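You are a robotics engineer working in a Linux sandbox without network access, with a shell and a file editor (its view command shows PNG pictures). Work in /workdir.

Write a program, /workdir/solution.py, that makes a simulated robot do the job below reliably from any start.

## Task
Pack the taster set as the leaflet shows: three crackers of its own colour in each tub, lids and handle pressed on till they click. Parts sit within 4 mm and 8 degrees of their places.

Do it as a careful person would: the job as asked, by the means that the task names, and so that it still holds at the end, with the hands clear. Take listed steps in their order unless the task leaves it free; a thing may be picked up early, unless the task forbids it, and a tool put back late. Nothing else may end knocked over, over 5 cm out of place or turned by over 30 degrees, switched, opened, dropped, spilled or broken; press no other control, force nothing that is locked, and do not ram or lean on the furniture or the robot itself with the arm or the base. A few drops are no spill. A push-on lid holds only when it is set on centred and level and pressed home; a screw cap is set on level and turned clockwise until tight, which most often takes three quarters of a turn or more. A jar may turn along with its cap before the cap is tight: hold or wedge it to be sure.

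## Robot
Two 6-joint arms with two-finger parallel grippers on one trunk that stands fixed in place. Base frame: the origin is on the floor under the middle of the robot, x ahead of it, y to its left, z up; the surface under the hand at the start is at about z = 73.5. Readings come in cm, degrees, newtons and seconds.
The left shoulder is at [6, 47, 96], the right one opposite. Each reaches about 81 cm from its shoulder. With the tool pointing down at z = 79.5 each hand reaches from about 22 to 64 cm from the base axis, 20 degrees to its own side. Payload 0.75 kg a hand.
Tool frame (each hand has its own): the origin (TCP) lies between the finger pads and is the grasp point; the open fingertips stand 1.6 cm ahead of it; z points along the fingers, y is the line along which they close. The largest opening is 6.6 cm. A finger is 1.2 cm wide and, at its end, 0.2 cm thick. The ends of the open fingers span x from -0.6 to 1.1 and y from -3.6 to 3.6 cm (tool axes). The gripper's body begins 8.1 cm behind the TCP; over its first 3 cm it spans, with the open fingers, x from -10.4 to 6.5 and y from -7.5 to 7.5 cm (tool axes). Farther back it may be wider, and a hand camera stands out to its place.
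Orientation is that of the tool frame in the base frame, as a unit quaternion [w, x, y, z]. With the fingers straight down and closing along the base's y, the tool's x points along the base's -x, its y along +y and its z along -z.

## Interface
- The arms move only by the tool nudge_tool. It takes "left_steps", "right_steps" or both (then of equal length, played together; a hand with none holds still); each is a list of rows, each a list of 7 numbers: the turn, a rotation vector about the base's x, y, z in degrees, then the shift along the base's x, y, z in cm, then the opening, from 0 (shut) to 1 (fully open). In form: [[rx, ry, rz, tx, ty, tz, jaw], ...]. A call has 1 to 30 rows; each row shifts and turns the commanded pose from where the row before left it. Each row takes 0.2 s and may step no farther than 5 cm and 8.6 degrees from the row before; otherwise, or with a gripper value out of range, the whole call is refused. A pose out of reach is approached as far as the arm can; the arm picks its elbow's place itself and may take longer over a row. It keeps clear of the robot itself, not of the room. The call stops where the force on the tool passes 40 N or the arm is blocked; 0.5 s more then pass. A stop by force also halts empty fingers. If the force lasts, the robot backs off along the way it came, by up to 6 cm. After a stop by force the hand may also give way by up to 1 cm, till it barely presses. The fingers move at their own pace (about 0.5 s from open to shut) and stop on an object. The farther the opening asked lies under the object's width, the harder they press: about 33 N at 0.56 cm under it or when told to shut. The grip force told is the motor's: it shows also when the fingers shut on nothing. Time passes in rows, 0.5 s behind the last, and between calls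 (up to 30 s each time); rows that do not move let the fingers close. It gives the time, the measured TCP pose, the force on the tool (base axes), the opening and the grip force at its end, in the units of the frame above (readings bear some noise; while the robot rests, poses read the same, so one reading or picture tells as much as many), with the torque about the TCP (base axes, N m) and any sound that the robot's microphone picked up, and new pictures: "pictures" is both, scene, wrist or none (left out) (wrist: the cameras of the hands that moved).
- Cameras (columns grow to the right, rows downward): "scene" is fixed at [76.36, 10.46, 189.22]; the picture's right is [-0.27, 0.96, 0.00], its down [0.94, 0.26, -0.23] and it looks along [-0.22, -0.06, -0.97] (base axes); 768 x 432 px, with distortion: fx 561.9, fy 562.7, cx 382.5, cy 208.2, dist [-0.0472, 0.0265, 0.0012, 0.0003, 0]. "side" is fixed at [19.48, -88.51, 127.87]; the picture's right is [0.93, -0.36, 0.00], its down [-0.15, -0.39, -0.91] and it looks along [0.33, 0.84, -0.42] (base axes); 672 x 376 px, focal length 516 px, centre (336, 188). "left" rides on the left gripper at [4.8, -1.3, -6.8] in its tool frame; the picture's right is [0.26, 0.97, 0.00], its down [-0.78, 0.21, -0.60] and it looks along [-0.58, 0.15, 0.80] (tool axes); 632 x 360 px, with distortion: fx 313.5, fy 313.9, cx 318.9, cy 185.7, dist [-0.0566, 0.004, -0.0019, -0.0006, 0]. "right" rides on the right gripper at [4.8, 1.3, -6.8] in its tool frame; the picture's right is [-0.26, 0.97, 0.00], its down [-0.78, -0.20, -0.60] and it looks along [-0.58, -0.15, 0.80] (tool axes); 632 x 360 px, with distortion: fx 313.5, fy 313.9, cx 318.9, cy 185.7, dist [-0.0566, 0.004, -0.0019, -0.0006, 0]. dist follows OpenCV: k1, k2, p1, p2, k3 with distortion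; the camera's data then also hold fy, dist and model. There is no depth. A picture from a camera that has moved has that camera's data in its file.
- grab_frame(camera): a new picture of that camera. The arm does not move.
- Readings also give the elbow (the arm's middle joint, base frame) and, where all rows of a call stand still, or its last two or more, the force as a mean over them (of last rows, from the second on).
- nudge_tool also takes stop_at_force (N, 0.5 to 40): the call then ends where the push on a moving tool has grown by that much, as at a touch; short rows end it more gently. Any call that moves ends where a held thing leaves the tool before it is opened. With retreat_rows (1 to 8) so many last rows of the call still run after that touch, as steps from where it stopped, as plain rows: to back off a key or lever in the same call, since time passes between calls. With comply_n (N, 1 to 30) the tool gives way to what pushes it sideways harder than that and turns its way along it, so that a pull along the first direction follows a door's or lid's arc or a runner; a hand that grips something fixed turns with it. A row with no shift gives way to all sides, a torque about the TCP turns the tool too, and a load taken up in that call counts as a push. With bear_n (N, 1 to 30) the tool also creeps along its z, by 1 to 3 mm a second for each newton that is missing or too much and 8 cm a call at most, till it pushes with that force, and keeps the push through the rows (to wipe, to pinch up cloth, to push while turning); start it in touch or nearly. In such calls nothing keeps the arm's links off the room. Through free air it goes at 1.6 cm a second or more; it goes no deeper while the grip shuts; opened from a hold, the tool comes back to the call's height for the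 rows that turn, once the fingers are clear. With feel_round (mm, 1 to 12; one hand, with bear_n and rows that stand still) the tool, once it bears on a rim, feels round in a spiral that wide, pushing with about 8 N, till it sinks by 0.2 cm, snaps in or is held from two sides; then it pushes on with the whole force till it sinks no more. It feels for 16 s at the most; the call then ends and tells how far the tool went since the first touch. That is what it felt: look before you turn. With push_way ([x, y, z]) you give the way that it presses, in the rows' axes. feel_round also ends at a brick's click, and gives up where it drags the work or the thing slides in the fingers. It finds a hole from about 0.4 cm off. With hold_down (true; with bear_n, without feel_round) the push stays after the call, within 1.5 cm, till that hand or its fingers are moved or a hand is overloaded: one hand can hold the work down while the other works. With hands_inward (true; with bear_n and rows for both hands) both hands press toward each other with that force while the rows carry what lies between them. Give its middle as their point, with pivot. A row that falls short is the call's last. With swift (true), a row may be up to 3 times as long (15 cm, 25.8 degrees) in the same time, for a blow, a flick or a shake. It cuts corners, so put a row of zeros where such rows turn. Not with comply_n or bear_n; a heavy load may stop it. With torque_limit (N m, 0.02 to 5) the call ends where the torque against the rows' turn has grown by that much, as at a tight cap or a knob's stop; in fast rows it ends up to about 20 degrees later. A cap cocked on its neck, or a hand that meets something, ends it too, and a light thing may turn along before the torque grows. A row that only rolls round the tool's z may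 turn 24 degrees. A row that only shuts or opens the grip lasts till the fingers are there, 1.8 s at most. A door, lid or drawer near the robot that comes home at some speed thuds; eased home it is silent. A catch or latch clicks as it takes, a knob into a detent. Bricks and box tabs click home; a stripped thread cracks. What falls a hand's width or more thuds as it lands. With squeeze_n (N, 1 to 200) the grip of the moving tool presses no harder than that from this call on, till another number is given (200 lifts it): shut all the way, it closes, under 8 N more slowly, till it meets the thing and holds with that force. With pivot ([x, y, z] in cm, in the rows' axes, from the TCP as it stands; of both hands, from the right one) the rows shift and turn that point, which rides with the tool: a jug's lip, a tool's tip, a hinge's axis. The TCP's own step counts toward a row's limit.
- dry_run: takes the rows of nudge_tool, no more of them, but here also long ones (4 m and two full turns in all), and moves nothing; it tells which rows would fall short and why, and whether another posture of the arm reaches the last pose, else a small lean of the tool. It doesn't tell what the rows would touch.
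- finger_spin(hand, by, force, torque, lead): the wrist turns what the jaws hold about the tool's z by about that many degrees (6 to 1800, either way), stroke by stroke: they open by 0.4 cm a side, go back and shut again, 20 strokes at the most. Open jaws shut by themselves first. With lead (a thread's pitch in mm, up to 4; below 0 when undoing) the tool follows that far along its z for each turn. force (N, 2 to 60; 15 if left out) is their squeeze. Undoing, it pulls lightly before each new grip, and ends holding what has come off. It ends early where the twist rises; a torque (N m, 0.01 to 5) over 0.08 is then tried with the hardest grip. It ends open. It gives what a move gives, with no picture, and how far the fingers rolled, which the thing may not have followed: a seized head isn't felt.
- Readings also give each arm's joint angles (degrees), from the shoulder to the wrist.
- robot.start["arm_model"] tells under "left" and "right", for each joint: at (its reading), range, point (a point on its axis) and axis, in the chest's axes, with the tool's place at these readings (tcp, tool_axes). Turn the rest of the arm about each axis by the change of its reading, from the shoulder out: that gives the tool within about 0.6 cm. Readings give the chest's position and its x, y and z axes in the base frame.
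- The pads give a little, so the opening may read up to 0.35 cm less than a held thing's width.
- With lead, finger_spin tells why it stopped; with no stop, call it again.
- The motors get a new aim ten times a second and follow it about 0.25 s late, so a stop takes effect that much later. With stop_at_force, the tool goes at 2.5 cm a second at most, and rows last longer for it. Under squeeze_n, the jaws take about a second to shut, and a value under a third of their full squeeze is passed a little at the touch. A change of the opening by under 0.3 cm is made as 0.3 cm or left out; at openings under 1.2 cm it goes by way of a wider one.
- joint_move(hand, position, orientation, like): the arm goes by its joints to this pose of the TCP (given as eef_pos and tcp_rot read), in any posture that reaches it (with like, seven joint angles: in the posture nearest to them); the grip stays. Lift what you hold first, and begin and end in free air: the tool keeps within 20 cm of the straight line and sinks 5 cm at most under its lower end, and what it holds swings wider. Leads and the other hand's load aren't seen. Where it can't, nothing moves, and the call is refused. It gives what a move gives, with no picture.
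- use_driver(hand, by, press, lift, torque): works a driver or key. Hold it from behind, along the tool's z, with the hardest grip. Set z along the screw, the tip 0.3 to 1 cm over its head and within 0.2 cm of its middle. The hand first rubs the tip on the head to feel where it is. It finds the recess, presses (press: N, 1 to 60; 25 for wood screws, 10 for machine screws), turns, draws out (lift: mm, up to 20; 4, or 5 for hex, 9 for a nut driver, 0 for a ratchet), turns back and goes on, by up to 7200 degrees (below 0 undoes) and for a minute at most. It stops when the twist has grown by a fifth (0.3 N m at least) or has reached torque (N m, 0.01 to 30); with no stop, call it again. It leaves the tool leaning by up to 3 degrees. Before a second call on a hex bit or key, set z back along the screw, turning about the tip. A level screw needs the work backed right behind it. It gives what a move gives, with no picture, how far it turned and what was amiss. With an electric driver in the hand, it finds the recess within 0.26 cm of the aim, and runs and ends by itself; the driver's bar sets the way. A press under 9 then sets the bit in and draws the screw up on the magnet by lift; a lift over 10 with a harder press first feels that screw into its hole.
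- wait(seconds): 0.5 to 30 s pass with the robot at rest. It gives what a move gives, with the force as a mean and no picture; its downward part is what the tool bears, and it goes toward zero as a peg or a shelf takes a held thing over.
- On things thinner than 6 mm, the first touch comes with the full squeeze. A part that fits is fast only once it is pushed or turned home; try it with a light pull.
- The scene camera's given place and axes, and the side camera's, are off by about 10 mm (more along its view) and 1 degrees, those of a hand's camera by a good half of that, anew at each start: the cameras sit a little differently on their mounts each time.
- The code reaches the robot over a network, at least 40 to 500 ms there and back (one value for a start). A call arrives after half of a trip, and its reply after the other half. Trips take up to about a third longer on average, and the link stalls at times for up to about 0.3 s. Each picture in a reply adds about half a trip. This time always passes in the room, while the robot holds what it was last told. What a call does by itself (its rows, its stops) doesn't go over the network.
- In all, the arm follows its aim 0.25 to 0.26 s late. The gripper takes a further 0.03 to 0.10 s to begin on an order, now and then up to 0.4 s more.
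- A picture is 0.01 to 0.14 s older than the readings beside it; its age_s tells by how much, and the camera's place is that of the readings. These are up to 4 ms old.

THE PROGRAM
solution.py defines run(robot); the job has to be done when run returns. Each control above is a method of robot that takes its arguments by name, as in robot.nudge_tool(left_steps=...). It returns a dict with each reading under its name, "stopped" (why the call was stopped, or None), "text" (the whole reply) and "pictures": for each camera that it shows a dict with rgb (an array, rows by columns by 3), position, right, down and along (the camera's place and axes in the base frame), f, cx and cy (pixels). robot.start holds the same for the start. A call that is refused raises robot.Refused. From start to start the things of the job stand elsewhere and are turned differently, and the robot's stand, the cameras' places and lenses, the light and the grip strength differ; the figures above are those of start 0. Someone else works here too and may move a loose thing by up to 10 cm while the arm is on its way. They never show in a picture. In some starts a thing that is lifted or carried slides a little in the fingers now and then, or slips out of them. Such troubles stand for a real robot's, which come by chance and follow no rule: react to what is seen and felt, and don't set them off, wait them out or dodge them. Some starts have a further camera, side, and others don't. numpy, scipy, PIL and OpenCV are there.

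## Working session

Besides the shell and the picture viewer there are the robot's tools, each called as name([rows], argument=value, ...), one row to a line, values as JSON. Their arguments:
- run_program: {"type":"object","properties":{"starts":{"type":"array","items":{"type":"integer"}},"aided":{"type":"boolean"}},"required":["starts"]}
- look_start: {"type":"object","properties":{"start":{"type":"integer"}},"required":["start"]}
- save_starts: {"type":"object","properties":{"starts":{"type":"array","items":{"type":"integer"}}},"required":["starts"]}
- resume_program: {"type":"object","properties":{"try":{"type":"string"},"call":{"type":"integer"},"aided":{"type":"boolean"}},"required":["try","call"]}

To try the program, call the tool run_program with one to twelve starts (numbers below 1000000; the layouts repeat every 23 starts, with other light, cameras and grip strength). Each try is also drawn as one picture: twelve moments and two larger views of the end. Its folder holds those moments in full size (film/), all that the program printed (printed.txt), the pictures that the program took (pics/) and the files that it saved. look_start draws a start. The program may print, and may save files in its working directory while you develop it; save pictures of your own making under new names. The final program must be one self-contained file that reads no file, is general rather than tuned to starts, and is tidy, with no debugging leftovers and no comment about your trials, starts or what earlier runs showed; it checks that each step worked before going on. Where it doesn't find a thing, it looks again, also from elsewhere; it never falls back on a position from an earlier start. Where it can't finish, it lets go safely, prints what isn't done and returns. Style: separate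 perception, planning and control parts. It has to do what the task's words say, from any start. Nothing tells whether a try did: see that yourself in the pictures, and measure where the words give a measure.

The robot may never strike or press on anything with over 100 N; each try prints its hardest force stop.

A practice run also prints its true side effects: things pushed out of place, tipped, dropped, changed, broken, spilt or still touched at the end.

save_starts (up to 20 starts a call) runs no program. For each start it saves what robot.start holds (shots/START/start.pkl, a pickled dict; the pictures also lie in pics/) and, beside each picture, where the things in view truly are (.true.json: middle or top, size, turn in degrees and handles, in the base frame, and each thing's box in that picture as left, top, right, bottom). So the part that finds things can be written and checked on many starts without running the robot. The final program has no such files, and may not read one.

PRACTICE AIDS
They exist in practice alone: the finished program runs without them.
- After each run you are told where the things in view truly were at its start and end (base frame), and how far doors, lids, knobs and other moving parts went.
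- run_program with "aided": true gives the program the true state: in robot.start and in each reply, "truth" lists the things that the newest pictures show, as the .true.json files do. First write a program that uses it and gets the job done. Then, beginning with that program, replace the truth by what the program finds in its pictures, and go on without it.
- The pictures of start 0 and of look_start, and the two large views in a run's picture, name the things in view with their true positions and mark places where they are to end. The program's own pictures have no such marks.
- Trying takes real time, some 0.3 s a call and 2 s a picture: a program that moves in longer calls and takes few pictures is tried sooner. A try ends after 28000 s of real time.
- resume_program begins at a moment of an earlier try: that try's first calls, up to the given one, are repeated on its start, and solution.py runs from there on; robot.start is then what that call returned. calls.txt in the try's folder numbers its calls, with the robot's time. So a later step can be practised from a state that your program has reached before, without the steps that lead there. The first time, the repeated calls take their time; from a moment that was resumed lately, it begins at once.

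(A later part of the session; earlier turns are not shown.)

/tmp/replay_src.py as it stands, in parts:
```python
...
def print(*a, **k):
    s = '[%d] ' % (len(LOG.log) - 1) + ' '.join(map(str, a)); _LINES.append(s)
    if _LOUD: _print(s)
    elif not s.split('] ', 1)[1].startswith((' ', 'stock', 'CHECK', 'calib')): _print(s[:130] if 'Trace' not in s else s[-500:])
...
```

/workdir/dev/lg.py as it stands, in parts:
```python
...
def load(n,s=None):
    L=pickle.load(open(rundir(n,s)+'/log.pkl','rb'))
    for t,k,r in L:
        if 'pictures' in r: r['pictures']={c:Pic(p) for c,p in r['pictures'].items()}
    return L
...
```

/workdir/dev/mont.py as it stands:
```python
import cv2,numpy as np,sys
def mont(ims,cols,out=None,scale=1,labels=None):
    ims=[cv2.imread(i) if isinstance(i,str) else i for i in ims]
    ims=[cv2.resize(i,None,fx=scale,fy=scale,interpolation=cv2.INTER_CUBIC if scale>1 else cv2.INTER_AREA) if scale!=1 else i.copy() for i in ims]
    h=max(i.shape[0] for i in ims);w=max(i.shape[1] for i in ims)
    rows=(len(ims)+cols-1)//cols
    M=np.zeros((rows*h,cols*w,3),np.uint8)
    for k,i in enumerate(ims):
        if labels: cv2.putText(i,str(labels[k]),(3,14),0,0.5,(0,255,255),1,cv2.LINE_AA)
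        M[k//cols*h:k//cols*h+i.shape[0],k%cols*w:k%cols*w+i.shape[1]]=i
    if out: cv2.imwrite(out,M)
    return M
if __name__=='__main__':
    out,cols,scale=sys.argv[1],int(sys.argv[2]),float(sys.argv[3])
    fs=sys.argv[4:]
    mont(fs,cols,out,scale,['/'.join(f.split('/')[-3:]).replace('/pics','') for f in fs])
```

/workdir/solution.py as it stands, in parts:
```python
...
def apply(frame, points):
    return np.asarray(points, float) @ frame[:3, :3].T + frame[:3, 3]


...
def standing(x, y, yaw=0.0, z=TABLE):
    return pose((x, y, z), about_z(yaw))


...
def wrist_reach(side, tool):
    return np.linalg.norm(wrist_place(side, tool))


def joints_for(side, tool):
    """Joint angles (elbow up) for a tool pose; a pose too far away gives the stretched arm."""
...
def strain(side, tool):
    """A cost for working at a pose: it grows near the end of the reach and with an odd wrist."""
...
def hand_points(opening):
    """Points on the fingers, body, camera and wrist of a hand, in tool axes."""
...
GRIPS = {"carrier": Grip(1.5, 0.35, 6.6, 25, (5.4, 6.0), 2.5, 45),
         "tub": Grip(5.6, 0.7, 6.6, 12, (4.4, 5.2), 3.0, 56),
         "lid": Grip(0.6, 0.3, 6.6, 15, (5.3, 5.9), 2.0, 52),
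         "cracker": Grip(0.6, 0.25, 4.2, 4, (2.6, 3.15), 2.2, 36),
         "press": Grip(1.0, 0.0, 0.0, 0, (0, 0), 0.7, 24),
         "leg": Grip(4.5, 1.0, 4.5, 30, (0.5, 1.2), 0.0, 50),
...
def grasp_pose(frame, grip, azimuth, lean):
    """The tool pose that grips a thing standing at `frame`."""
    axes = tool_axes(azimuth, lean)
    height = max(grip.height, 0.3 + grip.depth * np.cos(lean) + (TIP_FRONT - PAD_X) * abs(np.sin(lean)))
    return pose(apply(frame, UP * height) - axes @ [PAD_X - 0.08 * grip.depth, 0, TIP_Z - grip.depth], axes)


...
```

View /workdir/v/a.png

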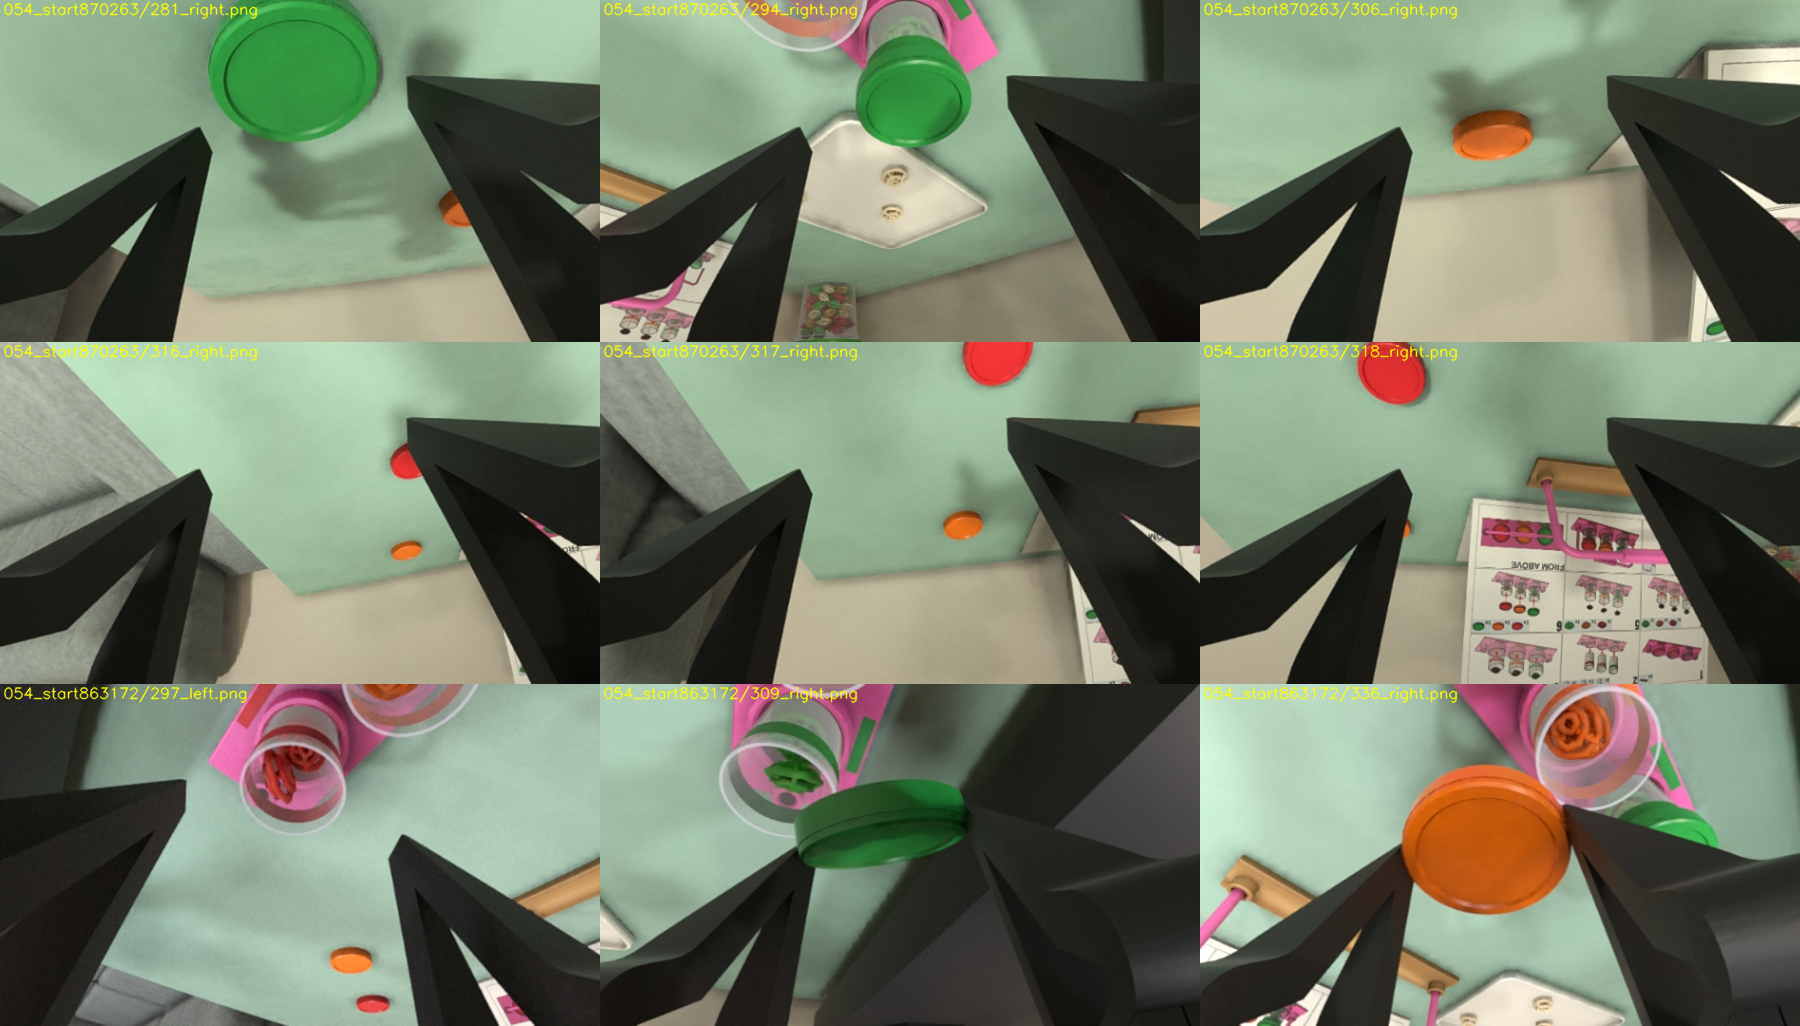

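```bash
cd /workdir && python dev/mont.py v/a.png 3 0.9 runs/054_start863172/pics/{201,218,239,385,422}_left.png runs/054_start863172/pics/424_right.png; sed -n 95,261p src/10_geometry.py
```

```text
def heading(frame):
    return np.arctan2(frame[1, 0], frame[0, 0])


def tilt(frame):
    return np.arccos(np.clip(frame[2, 2], -1, 1))


def standing(x, y, yaw=0.0, z=TABLE):
    return pose((x, y, z), about_z(yaw))


def righted(frame):
    """The frame turned about its origin, the shortest way, till it stands upright."""
    return nudged(frame, np.r_[0, 0, 0, unit(np.cross(frame[:3, 2], UP)) * tilt(frame)])


def gap(a, b):
    """Distance between two frames as seen from above."""
    return np.linalg.norm(a[:2, 3] - b[:2, 3])


SHOULDER = {"left": np.array([6.0, 47.0, 96.0]), "right": np.array([6.0, -47.0, 96.0])}
UPPER_ARM = np.array([5.955, 0.0, 30.0])
FOREARM = 30.0
WRIST_TO_TCP = 19.96
TOOL_DOWN = np.diag([-1.0, 1.0, -1.0])


def links(side, q):
    """Joint axes, a point on each, and the tool's pose, for six joint angles."""
    upper = about_z(q[0]) @ about_y(q[1])
    fore = upper @ about_y(q[2])
    rolled = fore @ about_z(q[3])
    hand = rolled @ about_y(q[4]) @ about_z(q[5])
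    elbow = SHOULDER[side] + upper @ UPPER_ARM
    wrist = elbow + fore[:, 2] * FOREARM
    axes = np.array([UP, upper[:, 1], upper[:, 1], fore[:, 2], rolled[:, 1], hand[:, 2]])
    points = np.array([SHOULDER[side], SHOULDER[side], elbow, wrist, wrist, wrist])
    return axes, points, pose(wrist + hand[:, 2] * WRIST_TO_TCP, hand)


def forward(side, q):
    return links(side, q)[2]


def wrist_place(side, tool):
    """The middle of the wrist, from the shoulder."""
    return tool[:3, 3] - tool[:3, 2] * WRIST_TO_TCP - SHOULDER[side]


def wrist_reach(side, tool):
    return np.linalg.norm(wrist_place(side, tool))


def joints_for(side, tool):
    """Joint angles (elbow up) for a tool pose; a pose too far away gives the stretched arm."""
    wrist = wrist_place(side, tool)
    upper, crook = np.linalg.norm(UPPER_ARM), np.arctan2(UPPER_ARM[0], UPPER_ARM[2])
    bend = np.arccos(np.clip((wrist @ wrist - upper ** 2 - FOREARM ** 2) / (2 * upper * FOREARM), -1, 1))
    waist = np.arctan2(wrist[1], wrist[0])
    shoulder = (np.arctan2(np.hypot(*wrist[:2]), wrist[2]) - crook
                - np.arctan2(FOREARM * np.sin(bend), upper + FOREARM * np.cos(bend)))
    m = (about_z(waist) @ about_y(shoulder + bend + crook)).T @ tool[:3, :3]
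    return np.array([waist, shoulder, bend + crook, np.arctan2(m[1, 2], m[0, 2]),
                     np.arccos(np.clip(m[2, 2], -1, 1)), np.arctan2(m[2, 1], -m[2, 0])])


def gravity_torques(side, q):
    """What the arm's own weight asks of each joint, in N m."""
    axes, points, tool = links(side, q)
    shoulder, elbow, wrist = points[1:4]
    masses = ((0.79, 0.3 * shoulder + 0.7 * elbow, 2), (0.32, 0.65 * elbow + 0.35 * wrist, 3),
              (0.41, 0.15 * elbow + 0.85 * wrist, 4), (0.11, wrist + tool[:3, 2] * 4.7, 5),
              (0.75, wrist + tool[:3, :3] @ [-1.5, 0, 10], 6))
    torques = np.zeros(6)
    for mass, centre, count in masses:
        lever = centre - points[:count]
        torques[:count] += 0.0981 * mass * (lever[:, 0] * axes[:count, 1] - lever[:, 1] * axes[:count, 0])
    return torques


JOINT_STIFFNESS = np.array([300.0, 300.0, 280.0, 45.0, 55.0, 45.0])
JOINT_SAG = np.array([0, 0.125, 0.125, 0.45, 0.3, 0]) * DEG
JOINT_FRICTION = np.array([0.05, 0.19, 0.16, 0.16, 0.21, 0.13]) * DEG
FRICTION_GROWTH = 0.064 * DEG


def command_for(side, q, ways):
    """The pose to command so that joints going these ways (-1 to 1) get to `q` despite weight and friction."""
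    torques = gravity_torques(side, q)
    return forward(side, q - JOINT_SAG * torques + ways * (JOINT_FRICTION + FRICTION_GROWTH * np.abs(torques)))


def give(side, tool, point, force):
    """The step by which the soft joints let the tool yield to a force at a point."""
    axes, points, _ = links(side, joints_for(side, tool))
    angles = np.cross(axes, point - points) @ force / 100 / JOINT_STIFFNESS
    return angles @ np.c_[np.cross(axes, tool[:3, 3] - points), axes]


class ArmModel:
    """Links an arm's readings to where its hand and camera really are."""

    def __init__(self, side):
        self.side = side
        self.offsets = np.zeros(6)
        self.flex = np.zeros(6)
        self.mount = np.eye(4)

    def true_pose(self, q):
        return forward(self.side, q + self.offsets + self.flex * gravity_torques(self.side, q))

    def readings_for(self, tool):
        q = joints_for(self.side, tool) - self.offsets
        return q - self.flex * gravity_torques(self.side, q)


def read_joints(reply, side):
    """Joint angles from the tool's read pose, which is finer than the joint readings."""
    w, x, y, z = reply[side + "_tcp_rot"]
    return joints_for(side, pose(reply[side + "_eef_pos"], Rotation.from_quat([x, y, z, w]).as_matrix()))


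COLOURS = ("green", "orange", "red")

# The carrier's frame lies on the table under its middle; x runs from the green socket to the red.
PLATE = (13.2, 4.16, 0.7)
SOCKET_X = {"green": -7.23, "orange": 0.0, "red": 7.23}
RING_OUTER, RING_INNER, RING_TOP = 2.896, 2.414, 2.4
DISC_RADIUS = 2.0
BOSS_X, BOSS_OUTER, BOSS_INNER, BOSS_TOP = 11.85, 1.034, 0.52, 2.44

# Tubs, lids and crackers have their frames in the middle of their undersides.
TUB_HEIGHT, TUB_RADIUS = 7.17, 2.57
TUB_RIM = (2.513, 7.19)
TUB_BAND = ((2.478, 4.97), (2.53, 6.12))
LID_HEIGHT, LID_RADIUS, LID_GROOVE, LID_OVERLAP = 1.15, 2.85, 2.32, 0.75
CRACKER_HEIGHT, CRACKER_RADIUS = 1.65, 1.5
CRACKER_PROFILE = ((0.62, 0.05), (1.06, 0.25), (1.47, 0.75), (1.47, 0.85), (1.06, 1.35), (0.62, 1.55))
TRAY_FLOOR = TABLE + 0.4
LID_ON_TUB = pose(UP * (TUB_HEIGHT - LID_OVERLAP))
CRACKER_IN_MOUTH = pose(UP * (TUB_HEIGHT - 0.45))

# The handle's frame lies midway between the ends of its legs, with x along the bar.
HANDLE_HEIGHT, HANDLE_RADIUS, HANDLE_BEND = 11.3, 0.47, 2.25
HANDLE_GRIP, GRIP_CORNER = (4.2, 0.75, 0.64), 0.2
PEGS = np.array([[-BOSS_X, 0, 0], [BOSS_X, 0, 0]])
ON_ITS_SIDE = pose((0, HANDLE_HEIGHT / 2, HANDLE_RADIUS), turn((90 * DEG, 0, 0)))
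STAND = (13.47, 2.42, 0.8)
HANDLE_IN_STAND = 0.84

# Each thing's rough shape, as upright posts along its x axis: x, radius and height.
SHAPES = {"tub": [(0, TUB_RADIUS, TUB_HEIGHT)],
          "lid": [(0, LID_RADIUS, LID_HEIGHT)],
          "cracker": [(0, CRACKER_RADIUS, CRACKER_HEIGHT)],
          "carrier": [(x, 4.5, PLATE[2]) for x in np.linspace(-10, 10, 9)]
          + [(x, RING_OUTER, RING_TOP) for x in SOCKET_X.values()] + [(x, BOSS_OUTER, BOSS_TOP) for x in PEGS[:, 0]],
          "handle": [(x, 0.8, HANDLE_HEIGHT + HANDLE_GRIP[2]) for x in np.linspace(-BOSS_X, BOSS_X, 21)],
          "stand": [(x, 2.6, STAND[2]) for x in np.linspace(-12, 12, 11)] + [(x, 1.1, 1.9) for x in PEGS[:, 0]]}

# A finger in tool axes: its end, and how its edges run per cm toward the wrist.
TIP_Z, TIP_FRONT, TIP_BACK, TIP_THICKNESS = 1.7, 0.87, -0.11, 0.228
PAD_X = (TIP_FRONT + TIP_BACK) / 2
OUTER_EDGE = np.array([0.204, 0.427, -1.0])
INNER_EDGE = np.array([-0.362, 0.1, -1.0])
FULL_OPENING = 6.6
```

View /workdir/v/a.png

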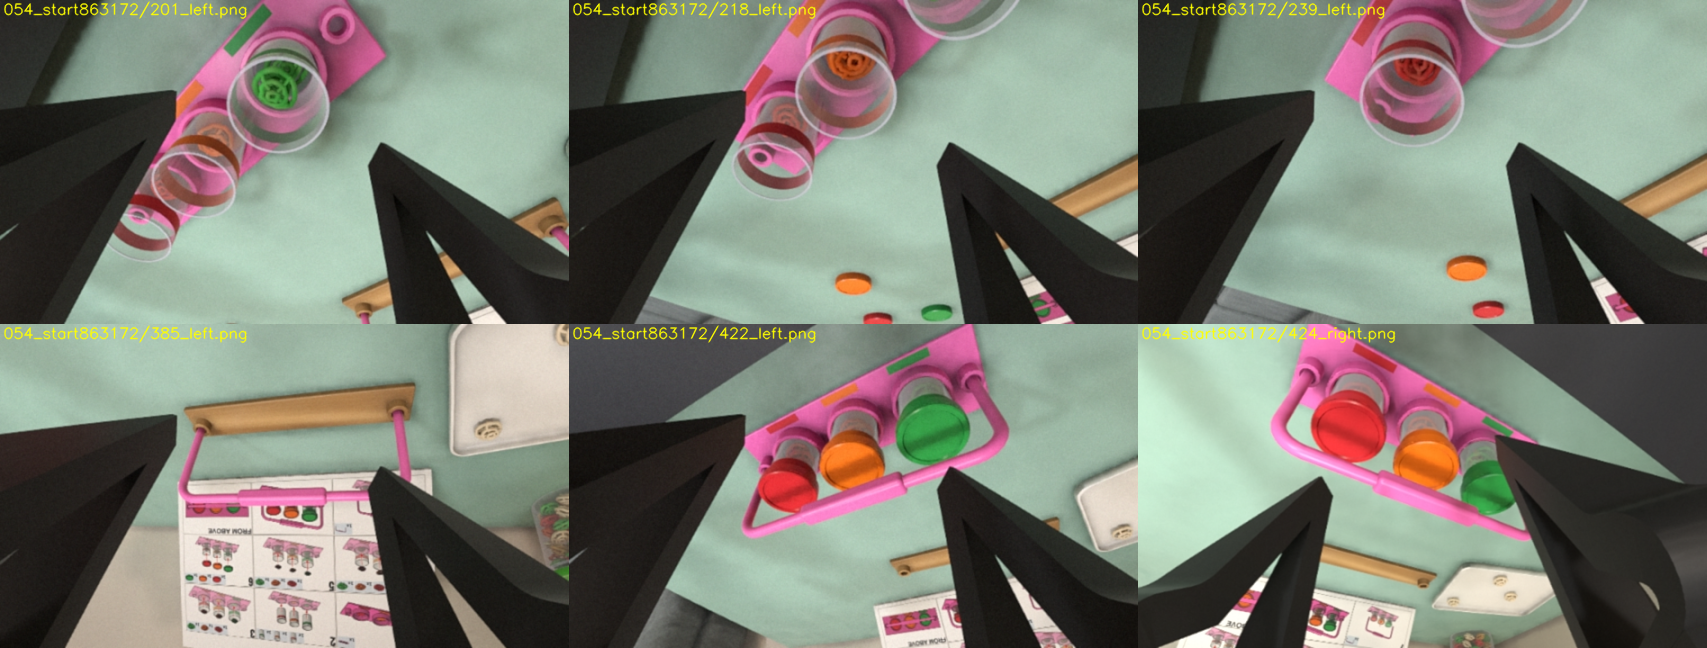

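```bash
cd /workdir && python dev/mont.py v/a.png 6 0.47 runs/054_start863172/pics/{139,145,159,164,175,181,195,201,213,218,233,239,254,259,271,276,291,297}_left.png
```

```text
(no output)
```

View /workdir/v/a.png

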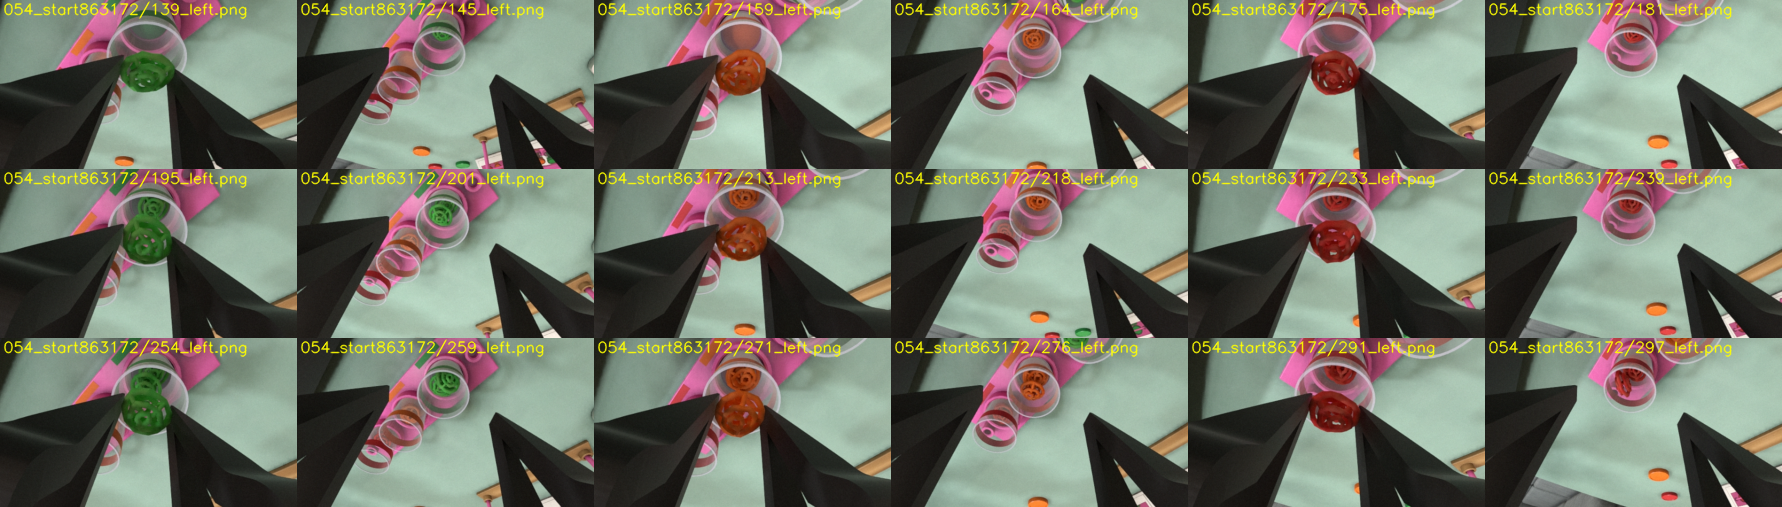

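```bash
cd /workdir && cat > /tmp/reach.py <<'EOF'
import sys,pickle; sys.path.insert(0,'/workdir')
import numpy as np, importlib.util
sp=importlib.util.spec_from_file_location('S','/workdir/solution.py'); S=importlib.util.module_from_spec(sp); sp.loader.exec_module(S)
from numpy import array
st=pickle.load(open(sorted(__import__('glob').glob('/workdir/shots/*/start.pkl'))[0],'rb'))
for j in st['arm_model']['right']['joints'] if 'joints' in st['arm_model']['right'] else st['arm_model']['right']: print(j)
D=S.DEG
for kind in ('lid','tub','cracker'):
    g=S.GRIPS[kind]
    for lean in range(28,72,4):
        best=None
        for r in np.arange(60,82,0.1):
            fr=S.standing(6+r,-47)
            t=S.grasp_pose(fr,g,0,lean*D)
            if S.strain('right',t)<np.inf: best=(r,S.wrist_reach('right',t),S.joints_for('right',t)/D,S.apply(t,S.hand_points(g.opening))[:,2].min()-S.TABLE)
        if best: print(kind,lean,'r %.1f wrist %.1f'%best[:2],best[2].round(0),'low %.2f'%best[3])
EOF
python /tmp/reach.py
```

```text
at
range
point
axis
slides
tcp
tool_axes
lid 28 r 68.8 wrist 59.1 [ 0. 69. 36.  0. 47.  0.] low 0.29
lid 32 r 69.9 wrist 59.0 [ 0. 69. 38.  0. 41.  0.] low 0.29
lid 36 r 70.9 wrist 58.8 [ 0. 69. 39.  0. 36.  0.] low 0.29
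lid 40 r 71.8 wrist 58.6 [ 0. 69. 41.  0. 30.  0.] low 0.28
lid 44 r 72.6 wrist 58.3 [ 0. 69. 43.  0. 24.  0.] low 0.28
lid 48 r 73.2 wrist 58.0 [ 0. 69. 45.  0. 18.  0.] low 0.28
tub 28 r 68.8 wrist 59.3 [ 0. 65. 35.  0. 52.  0.] low 4.73
tub 32 r 70.1 wrist 59.3 [ 0. 66. 35.  0. 47.  0.] low 4.72
tub 36 r 71.3 wrist 59.2 [ 0. 67. 35.  0. 42.  0.] low 4.71
tub 40 r 72.5 wrist 59.3 [ 0. 68. 35.  0. 37.  0.] low 4.71
tub 44 r 73.6 wrist 59.3 [ 0. 69. 35.  0. 32.  0.] low 4.72
tub 48 r 74.5 wrist 59.2 [ 0. 69. 36.  0. 27.  0.] low 4.73
tub 52 r 75.1 wrist 58.9 [ 0. 69. 38.  0. 21.  0.] low 4.74
tub 56 r 75.6 wrist 58.6 [ 0. 69. 41.  0. 14.  0.] low 4.39
cracker 28 r 68.8 wrist 59.1 [ 0. 69. 36.  0. 47.  0.] low 0.29
cracker 32 r 70.0 wrist 59.1 [ 0. 69. 37.  0. 42.  0.] low 0.29
cracker 36 r 71.0 wrist 58.9 [ 0. 69. 39.  0. 36.  0.] low 0.29
cracker 40 r 71.9 wrist 58.6 [ 0. 69. 40.  0. 30.  0.] low 0.29
cracker 44 r 72.6 wrist 58.3 [ 0. 69. 43.  0. 24.  0.] low 0.29
cracker 48 r 73.2 wrist 58.0 [ 0. 69. 45.  0. 18.  0.] low 0.29
```

```bash
cd /workdir && python - <<'EOF'
import pickle,glob
st=pickle.load(open(sorted(glob.glob('/workdir/shots/*/start.pkl'))[0],'rb'))
print(st['arm_model']['right']['range'])
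EOF
sed -n '/^class Thing/,$p' src/20_perception.py | sed -n '1,40p'; grep -n "def find_again" -A32 src/20_perception.py; cat dev/harness.py | head -70; cat dev/job.py
```

```text
[[-175.0, 175.0], [-104.0, 70.0], [0.0, 0.0], [2.0, 178.0], [-175.0, 175.0], [-105.0, 126.0], [-175.0, 175.0]]
823:    def find_again(self, view, part):
824-        """The pose of a loose part in a close view, at or round its last place."""
825-        if part.on_tub:
826-            return locate_on_tub(view, part, self.tubs[part.colour].frame)
827-        matches = search_parts([view], part.kind, part.colour, around(part.frame, 12))
828-        return self.pick_out([view], part, sorted(matches, key=partial(gap, part.frame)) + [part.frame])
829-
830-    def check_sockets(self, views):
831-        """Notes which tubs stand in their sockets.  Gives the poses of the lids that lie loose on them."""
832-        laid = {}
833-        for colour in COLOURS:
834-            tub, lid, socket = self.tubs[colour], self.lids[colour], self.socket(colour)
835-            if tub.packed and not lid.packed:
836-                laid[lid] = any_of(locate_on_tub(view, lid, socket) for view in views)
837-            if laid.get(lid) is None and not lid.packed:
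838-                tub.frame = any_of(locate_seated(view, tub, socket) for view in views)
839-                tub.packed = tub.frame is not None
840-        return {lid: frame for lid, frame in laid.items() if frame is not None}
841-
842-    def take_stock(self, views, known):
843-        """Enters the loose things, from `known` poses or the views, and maps what else covers the table."""
844-        score, stand = search_stand(views, WORK_AREA)
845-        if score > 0.5:
846-            self.stand.frame = stand
847-            if self.handle.frame is None:
848-                self.handle.frame = raised(stand, HANDLE_IN_STAND)
849-        for part in self.parts:
850-            if not part.packed:
851-                part.frame = known.get(part)
852-        missing = [part for part in self.parts if part.frame is None]
853-        matches = {key: search_parts(views, *key, WORK_AREA) for key in {(part.kind, part.colour) for part in missing}}
854-        for part in sorted(missing, key=lambda part: -part.radius):
855-            part.frame = self.pick_out(views, part, matches[part.kind, part.colour])

# ---- development harness ----
import pickle as _pk, traceback as _tb, io as _io, base64 as _b64, zlib as _zl, time as _time
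np.set_printoptions(precision=2, suppress=True, linewidth=220)
class _Log:
    def __init__(s, robot):
        s._r = robot; s.start = robot.start; s.Refused = robot.Refused; s.log = [('skipped', {}, {})] * _FROM; s.truth = {}; s.newest = []; s.refused = 0
        s._add('start', {}, robot.start)
    def _add(s, name, k, r):
        for t in r.get('truth') or []:
            if 'cracker' not in t['name']: s.truth[t['name']] = t
        if r.get('truth'): s.newest = r['truth']
        for c, p in (r.get('pictures') or {}).items(): p['_id'] = (len(s.log), c)
        r = dict(r)
        r['pictures'] = {c: dict(p, rgb=cv2.imencode('.png', p['rgb'], [cv2.IMWRITE_PNG_COMPRESSION, 1])[1]) for c, p in (r.get('pictures') or {}).items()}
        s.log.append((name, k, r))
    def __getattr__(s, name):
        f = getattr(s._r, name)
        def g(**k):
            try: r = f(**k)
            except s.Refused as e:
                s.log.append((name, k, {'refused': str(e)})); print('REFUSED', e); raise
            s._add(name, k, r); return r
        return g
_NOTES = []
def note(tag, **k): _NOTES.append((len(LOG.log) - 1, tag, k))
_print = print
_LINES = []
def print(*a, **k):
    s = '[%d] ' % (len(LOG.log) - 1) + ' '.join(map(str, a)); _LINES.append(s)
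    if _LOUD: _print(s)
    elif not s.split('] ', 1)[1].startswith((' ', 'stock', 'CHECK', 'calib')): _print(s[:130] if 'Trace' not in s else s[-500:])
_LOUD = __name__ == 'sol'
_vi = View.__init__
def _vinit(s, picture, frame): _vi(s, picture, frame); s.id = picture.get('_id')
View.__init__ = _vinit
_wi = WristView.__init__
def _winit(s, reply, model):
    _wi(s, reply, model); _MODELS[model.side] = model
    note('view', id=s.id, offsets=model.offsets.copy(), flex=model.flex.copy(), mount=model.mount.copy())
WristView.__init__ = _winit
_MODELS = {}
class _P(_pk.Pickler):
    def persistent_id(s, o):
        if o is LOG: return 'robot'
        if isinstance(o, type) and o.__module__ == View.__module__: return 'class ' + o.__name__
        if isinstance(o, dict) and 'rgb' in o: return 'none'
    def reducer_override(s, o):
        if not isinstance(o, type) and type(o).__module__ == View.__module__ and o is not LOG: return type(o).__new__, (type(o),), o.__dict__
        return NotImplemented
class _U(_pk.Unpickler):
    def persistent_load(s, p): return LOG if p == 'robot' else None if p == 'none' else globals()[p[6:]]
def checkpoint(state, tag=''):
    b = _io.BytesIO(); _P(b).dump((state, LOG.truth)); note('checkpoint', data=_b64.b64encode(_zl.compress(b.getvalue())).decode()); print('CHECKPOINT', tag)
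def resumed():
    if not _STATE: return None
    state, LOG.truth = _U(_io.BytesIO(_zl.decompress(_b64.b64decode(_STATE)))).load()
    return state
_run = run
def run(robot):
    global LOG
    LOG = _Log(robot); t0 = _time.time()
    try: _run(LOG)
    except Exception: print(_tb.format_exc())
    finally:
        print('real s', round(_time.time() - t0), 'cpu', round(_time.process_time()))
        open('dbg.txt', 'w').write('\n'.join(_LINES) + '\n')
        _pk.dump(LOG.log, open('log.pkl', 'wb'))
        _pk.dump((_NOTES, {k: (m.offsets, m.flex, m.mount) for k, m in _MODELS.items()}), open('notes.pkl', 'wb'))

def _wrap(owner,name,after=None,before=None):
    f=owner[name] if isinstance(owner,dict) else owner.__dict__[name]; static=isinstance(f,staticmethod); f=f.__func__ if static else f
    def g(*a,**k):
        s=before(*a,**k) if before else None
        r=f(*a,**k)
        if after: after(r,s,*a,**k)
        return r
    if isinstance(owner,dict): owner[name]=g
    else: setattr(owner,name,staticmethod(g) if static else g)
G_=globals(); FITS=[]
def _fit(r,s,views,guess,outline,spread,*a):
    FITS.append(r); del FITS[:-3]
_wrap(G_,'fit_edges',_fit)
def fs(): return '(%d %.2f)'%(FITS[-1].agreeing,FITS[-1].share) if FITS else ''
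def _plan(r,s,*a,**k):
    if r: print('  plan',r.side,'cost %.1f lean %.0f az %.0f>%.0f'%(r.cost,azimuth_and_lean(r.grasp)[1]/DEG,*[wrap(azimuth_and_lean(T)[0]-bearing(r.side,T[:3,3]))/DEG for T in(r.grasp,r.release)]))
for n in('plan_transfer','plan_carrier','plan_handover'): _wrap(G_,n,_plan)
def _stock(r,s,b,views,known):
    note('stock',ids=[v.id for v in views]); T=[t for n,k,rep in LOG.log[-40:] for t in rep.get('truth') or []]; o=[]
    for p in b.parts:
        if p.packed: continue
        ts=[t for t in T if t['name']==tname(p)]
        o.append('%s %s'%(p,None if p.frame is None else (p.frame[:2,3].round(1).tolist(),round(float(min([np.linalg.norm(p.frame[:2,3]-t['centre'][:2]) for t in ts] or [-1])),1))))
    print('stock','; '.join(o),'stand',None if b.stand.frame is None else (b.stand.frame[:2,3],round(heading(b.stand.frame)/DEG)))
_wrap(Bench,'take_stock',_stock)
def _again(r,s,b,view,p):
    note('again',id=view.id,part=(p.kind,p.colour),last=p.frame,found=r); print('  find',p,None if r is None else r[:3,3]-p.frame[:3,3],fs(),terr(p,r))
_wrap(Bench,'find_again',_again)
def _held(r,s,views,p,tool,held):
    view=views[0]
    if r is not None and p.kind!='cracker': p.fit(views,tool@r,np.r_[[.1]*3,[.5*DEG]*3])
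    if p.kind=='handle': note('handle',ids=[v.id for v in views],last=tool@held,found=None if r is None else tool@r)
    else: note('held',id=view.id,part=(p.kind,p.colour),last=held,found=r)
    print('  held',None if r is None else dd(r,held),fs(),terr(p,tool@(held if r is None else r)))
    if r is not None and (np.linalg.norm(dd(r,held)[:3])>.7 or np.linalg.norm(dd(r,held)[3:])>5): print('!! SLID',p,dd(r,held))
def _ontub(r,s,view,p,tub):
    note('seated',id=view.id,part=(p.kind,p.colour),last=tub@LID_ON_TUB,found=r); print('  on tub',p,None if r is None else dd(r,tub@LID_ON_TUB),fs(),terr(p,r))
_wrap(G_,'locate_on_tub',_ontub)
_wrap(G_,'locate_held',_held)
def _seated(r,s,view,p,socket):
    note('seated',id=view.id,part=(p.kind,p.colour),last=socket,found=r); print('  seated',p,dd(FITS[-1].frame,socket),r is not None,fs(),terr(p,FITS[-1].frame))
_wrap(G_,'locate_seated',_seated)
def _car(r,s,view,guess,filled):
    note('carrier',id=view.id,last=guess,filled=filled,found=r and r.frame); print('  carrier',r and dd(r.frame,guess),fs(),terr(Part('carrier','pink'),r.frame if r else guess))
_wrap(G_,'locate_carrier',_car)
def _hd(r,s,views,guess,sunk):
    note('handle',ids=[v.id for v in views],last=guess,found=r); print('  handle',r is not None,None if r is None else dd(r,guess),fs())
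_wrap(G_,'locate_standing_handle',_hd)
def _cal(r,s,j,side,w): h=j.hands[side]; print('calibrated',h.side,h.model.offsets/DEG,h.model.flex/DEG,'res',np.linalg.norm(j.calibration.solve(),axis=1).round(1))
_wrap(Worker,'calibrate',_cal)
def _arr(r,s,h,tool,tol,points=((0,0,0),),**k):
    note('arrive',n=len(LOG.log)-s,tol=tol)
    if len(LOG.log)-s>4: print('  arrive',len(LOG.log)-s,(apply(h.pose,points)-apply(tool,points)).ravel(),dd(h.pose,tool)[3:])
_wrap(Hand,'arrive',_arr,lambda *a,**k:len(LOG.log))
def _low(r,s,h,tool): h._low=dd(h.pose,tool)
_wrap(Hand,'lower',_low)
_wrap(Hand,'take',lambda r,s,h,t,g:print('  grip',h.width,LOG.log[-1][2][h.side+'_grasp_force'],'at',getattr(h,'_low',None)))
_press=Hand.press
def press(h,tool,point,forces):
    n=len(LOG.log)
    try: r=_press(h,tool,point,forces)
    finally:
        for _,k,rep in LOG.log[n:]: print('     press',apply(h.model.true_pose(read_joints(rep,h.side)),point)-apply(tool,point),rep[h.side+'_force'],rep.get('heard') or '')
    return r
Hand.press=press
def _go(h,o):
    h._off=None if h.load is None else (h.pose@h.held)[:3,3]
    if h.load is not None: print('  let go',h.load,h._off,'F',LOG.log[-1][2][h.side+'_force'],'w',h.opening)
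_wrap(Hand,'let_go',None,_go)
def _call(r,s,l,c,**k):
    if l.reply['stopped'] or (l.reply.get('heard') or 'snap')!='snap': print('!!',l.reply['stopped'],l.reply.get('heard'))
    for t in l.reply.get('truth') or []:
        if 'cracker' in t['name']: continue
        old=SEEN.get(t['name']); SEEN[t['name']]=t
        if old and abs(t['foot_top_z'][0]-TABLE)<.2 and abs(old['foot_top_z'][0]-TABLE)<.2 and np.hypot(*np.subtract(t['centre'],old['centre'])[:2])>.45: print('!! MOVED',t['name'],old['centre'],old['yaw'],t['centre'],t['yaw'],t['tilt'])
SEEN={}
_wrap(Link,'call',_call)
def inside(b):
    c=LOG.truth.get('pink tub carrier')
    if not c: return
    C=inverse(tframe(c))
    if abs(wrap(heading(tframe(c))-heading(b.carrier.frame)))>2: C=pose(axes=about_z(np.pi))@C
    print('  IN',[(t['name'].split()[0][0]+t['name'].split()[-1][:2],(p-[SOCKET_X.get(t['name'].split()[0],0),0,0]).round(1).tolist(),t['tilt']) for t in LOG.newest for p in [apply(C,t['centre'])] if abs(p[0])<12 and abs(p[1])<4 and t['name']!='pink tub carrier' and (t['name'].split()[0]==getattr(b,'_c',None) or not hasattr(b,'_c'))])
def run(robot):
    job=resumed(); going=True
    if job is None:
        job=Packer(robot); going=attempt("Getting ready",job.get_ready,ATTEMPTS)
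    job.link.reply=robot.start if _FROM else job.link.reply
    while going and (p:=next_part(job.bench)) is not None:
        checkpoint(job,str(p)); going=job.step(p); job.bench._c=p.colour; inside(job.bench)
    job.finish()
def _fallen(r,s,views,guesses,tw):
    t=[t for t in LOG.newest if 'handle' in t['name'] and 'pink' in t['name']]
    note('fallen',ids=[v.id for v in views],guesses=guesses,found=r,twist=tw)
    print('  fallen',None if r is None else (apply(r,UP*5.97),round(heading(r)/DEG),round(tilt(r)/DEG),round(np.arcsin(r[2,0])/DEG),dd(r,guesses[0])),' '.join('(%d %.2f)'%(f.agreeing,f.share) for f in FITS[-len(guesses):]),[(t['centre'],t['yaw'],t['tilt']) for t in t])
_wrap(G_,'locate_fallen_handle',_fallen)
for n in('plan_raising','plan_relaying'): _wrap(G_,n,lambda r,s,b,n=n:(print('  '+n,r is not None),_plan(r,s)))
```

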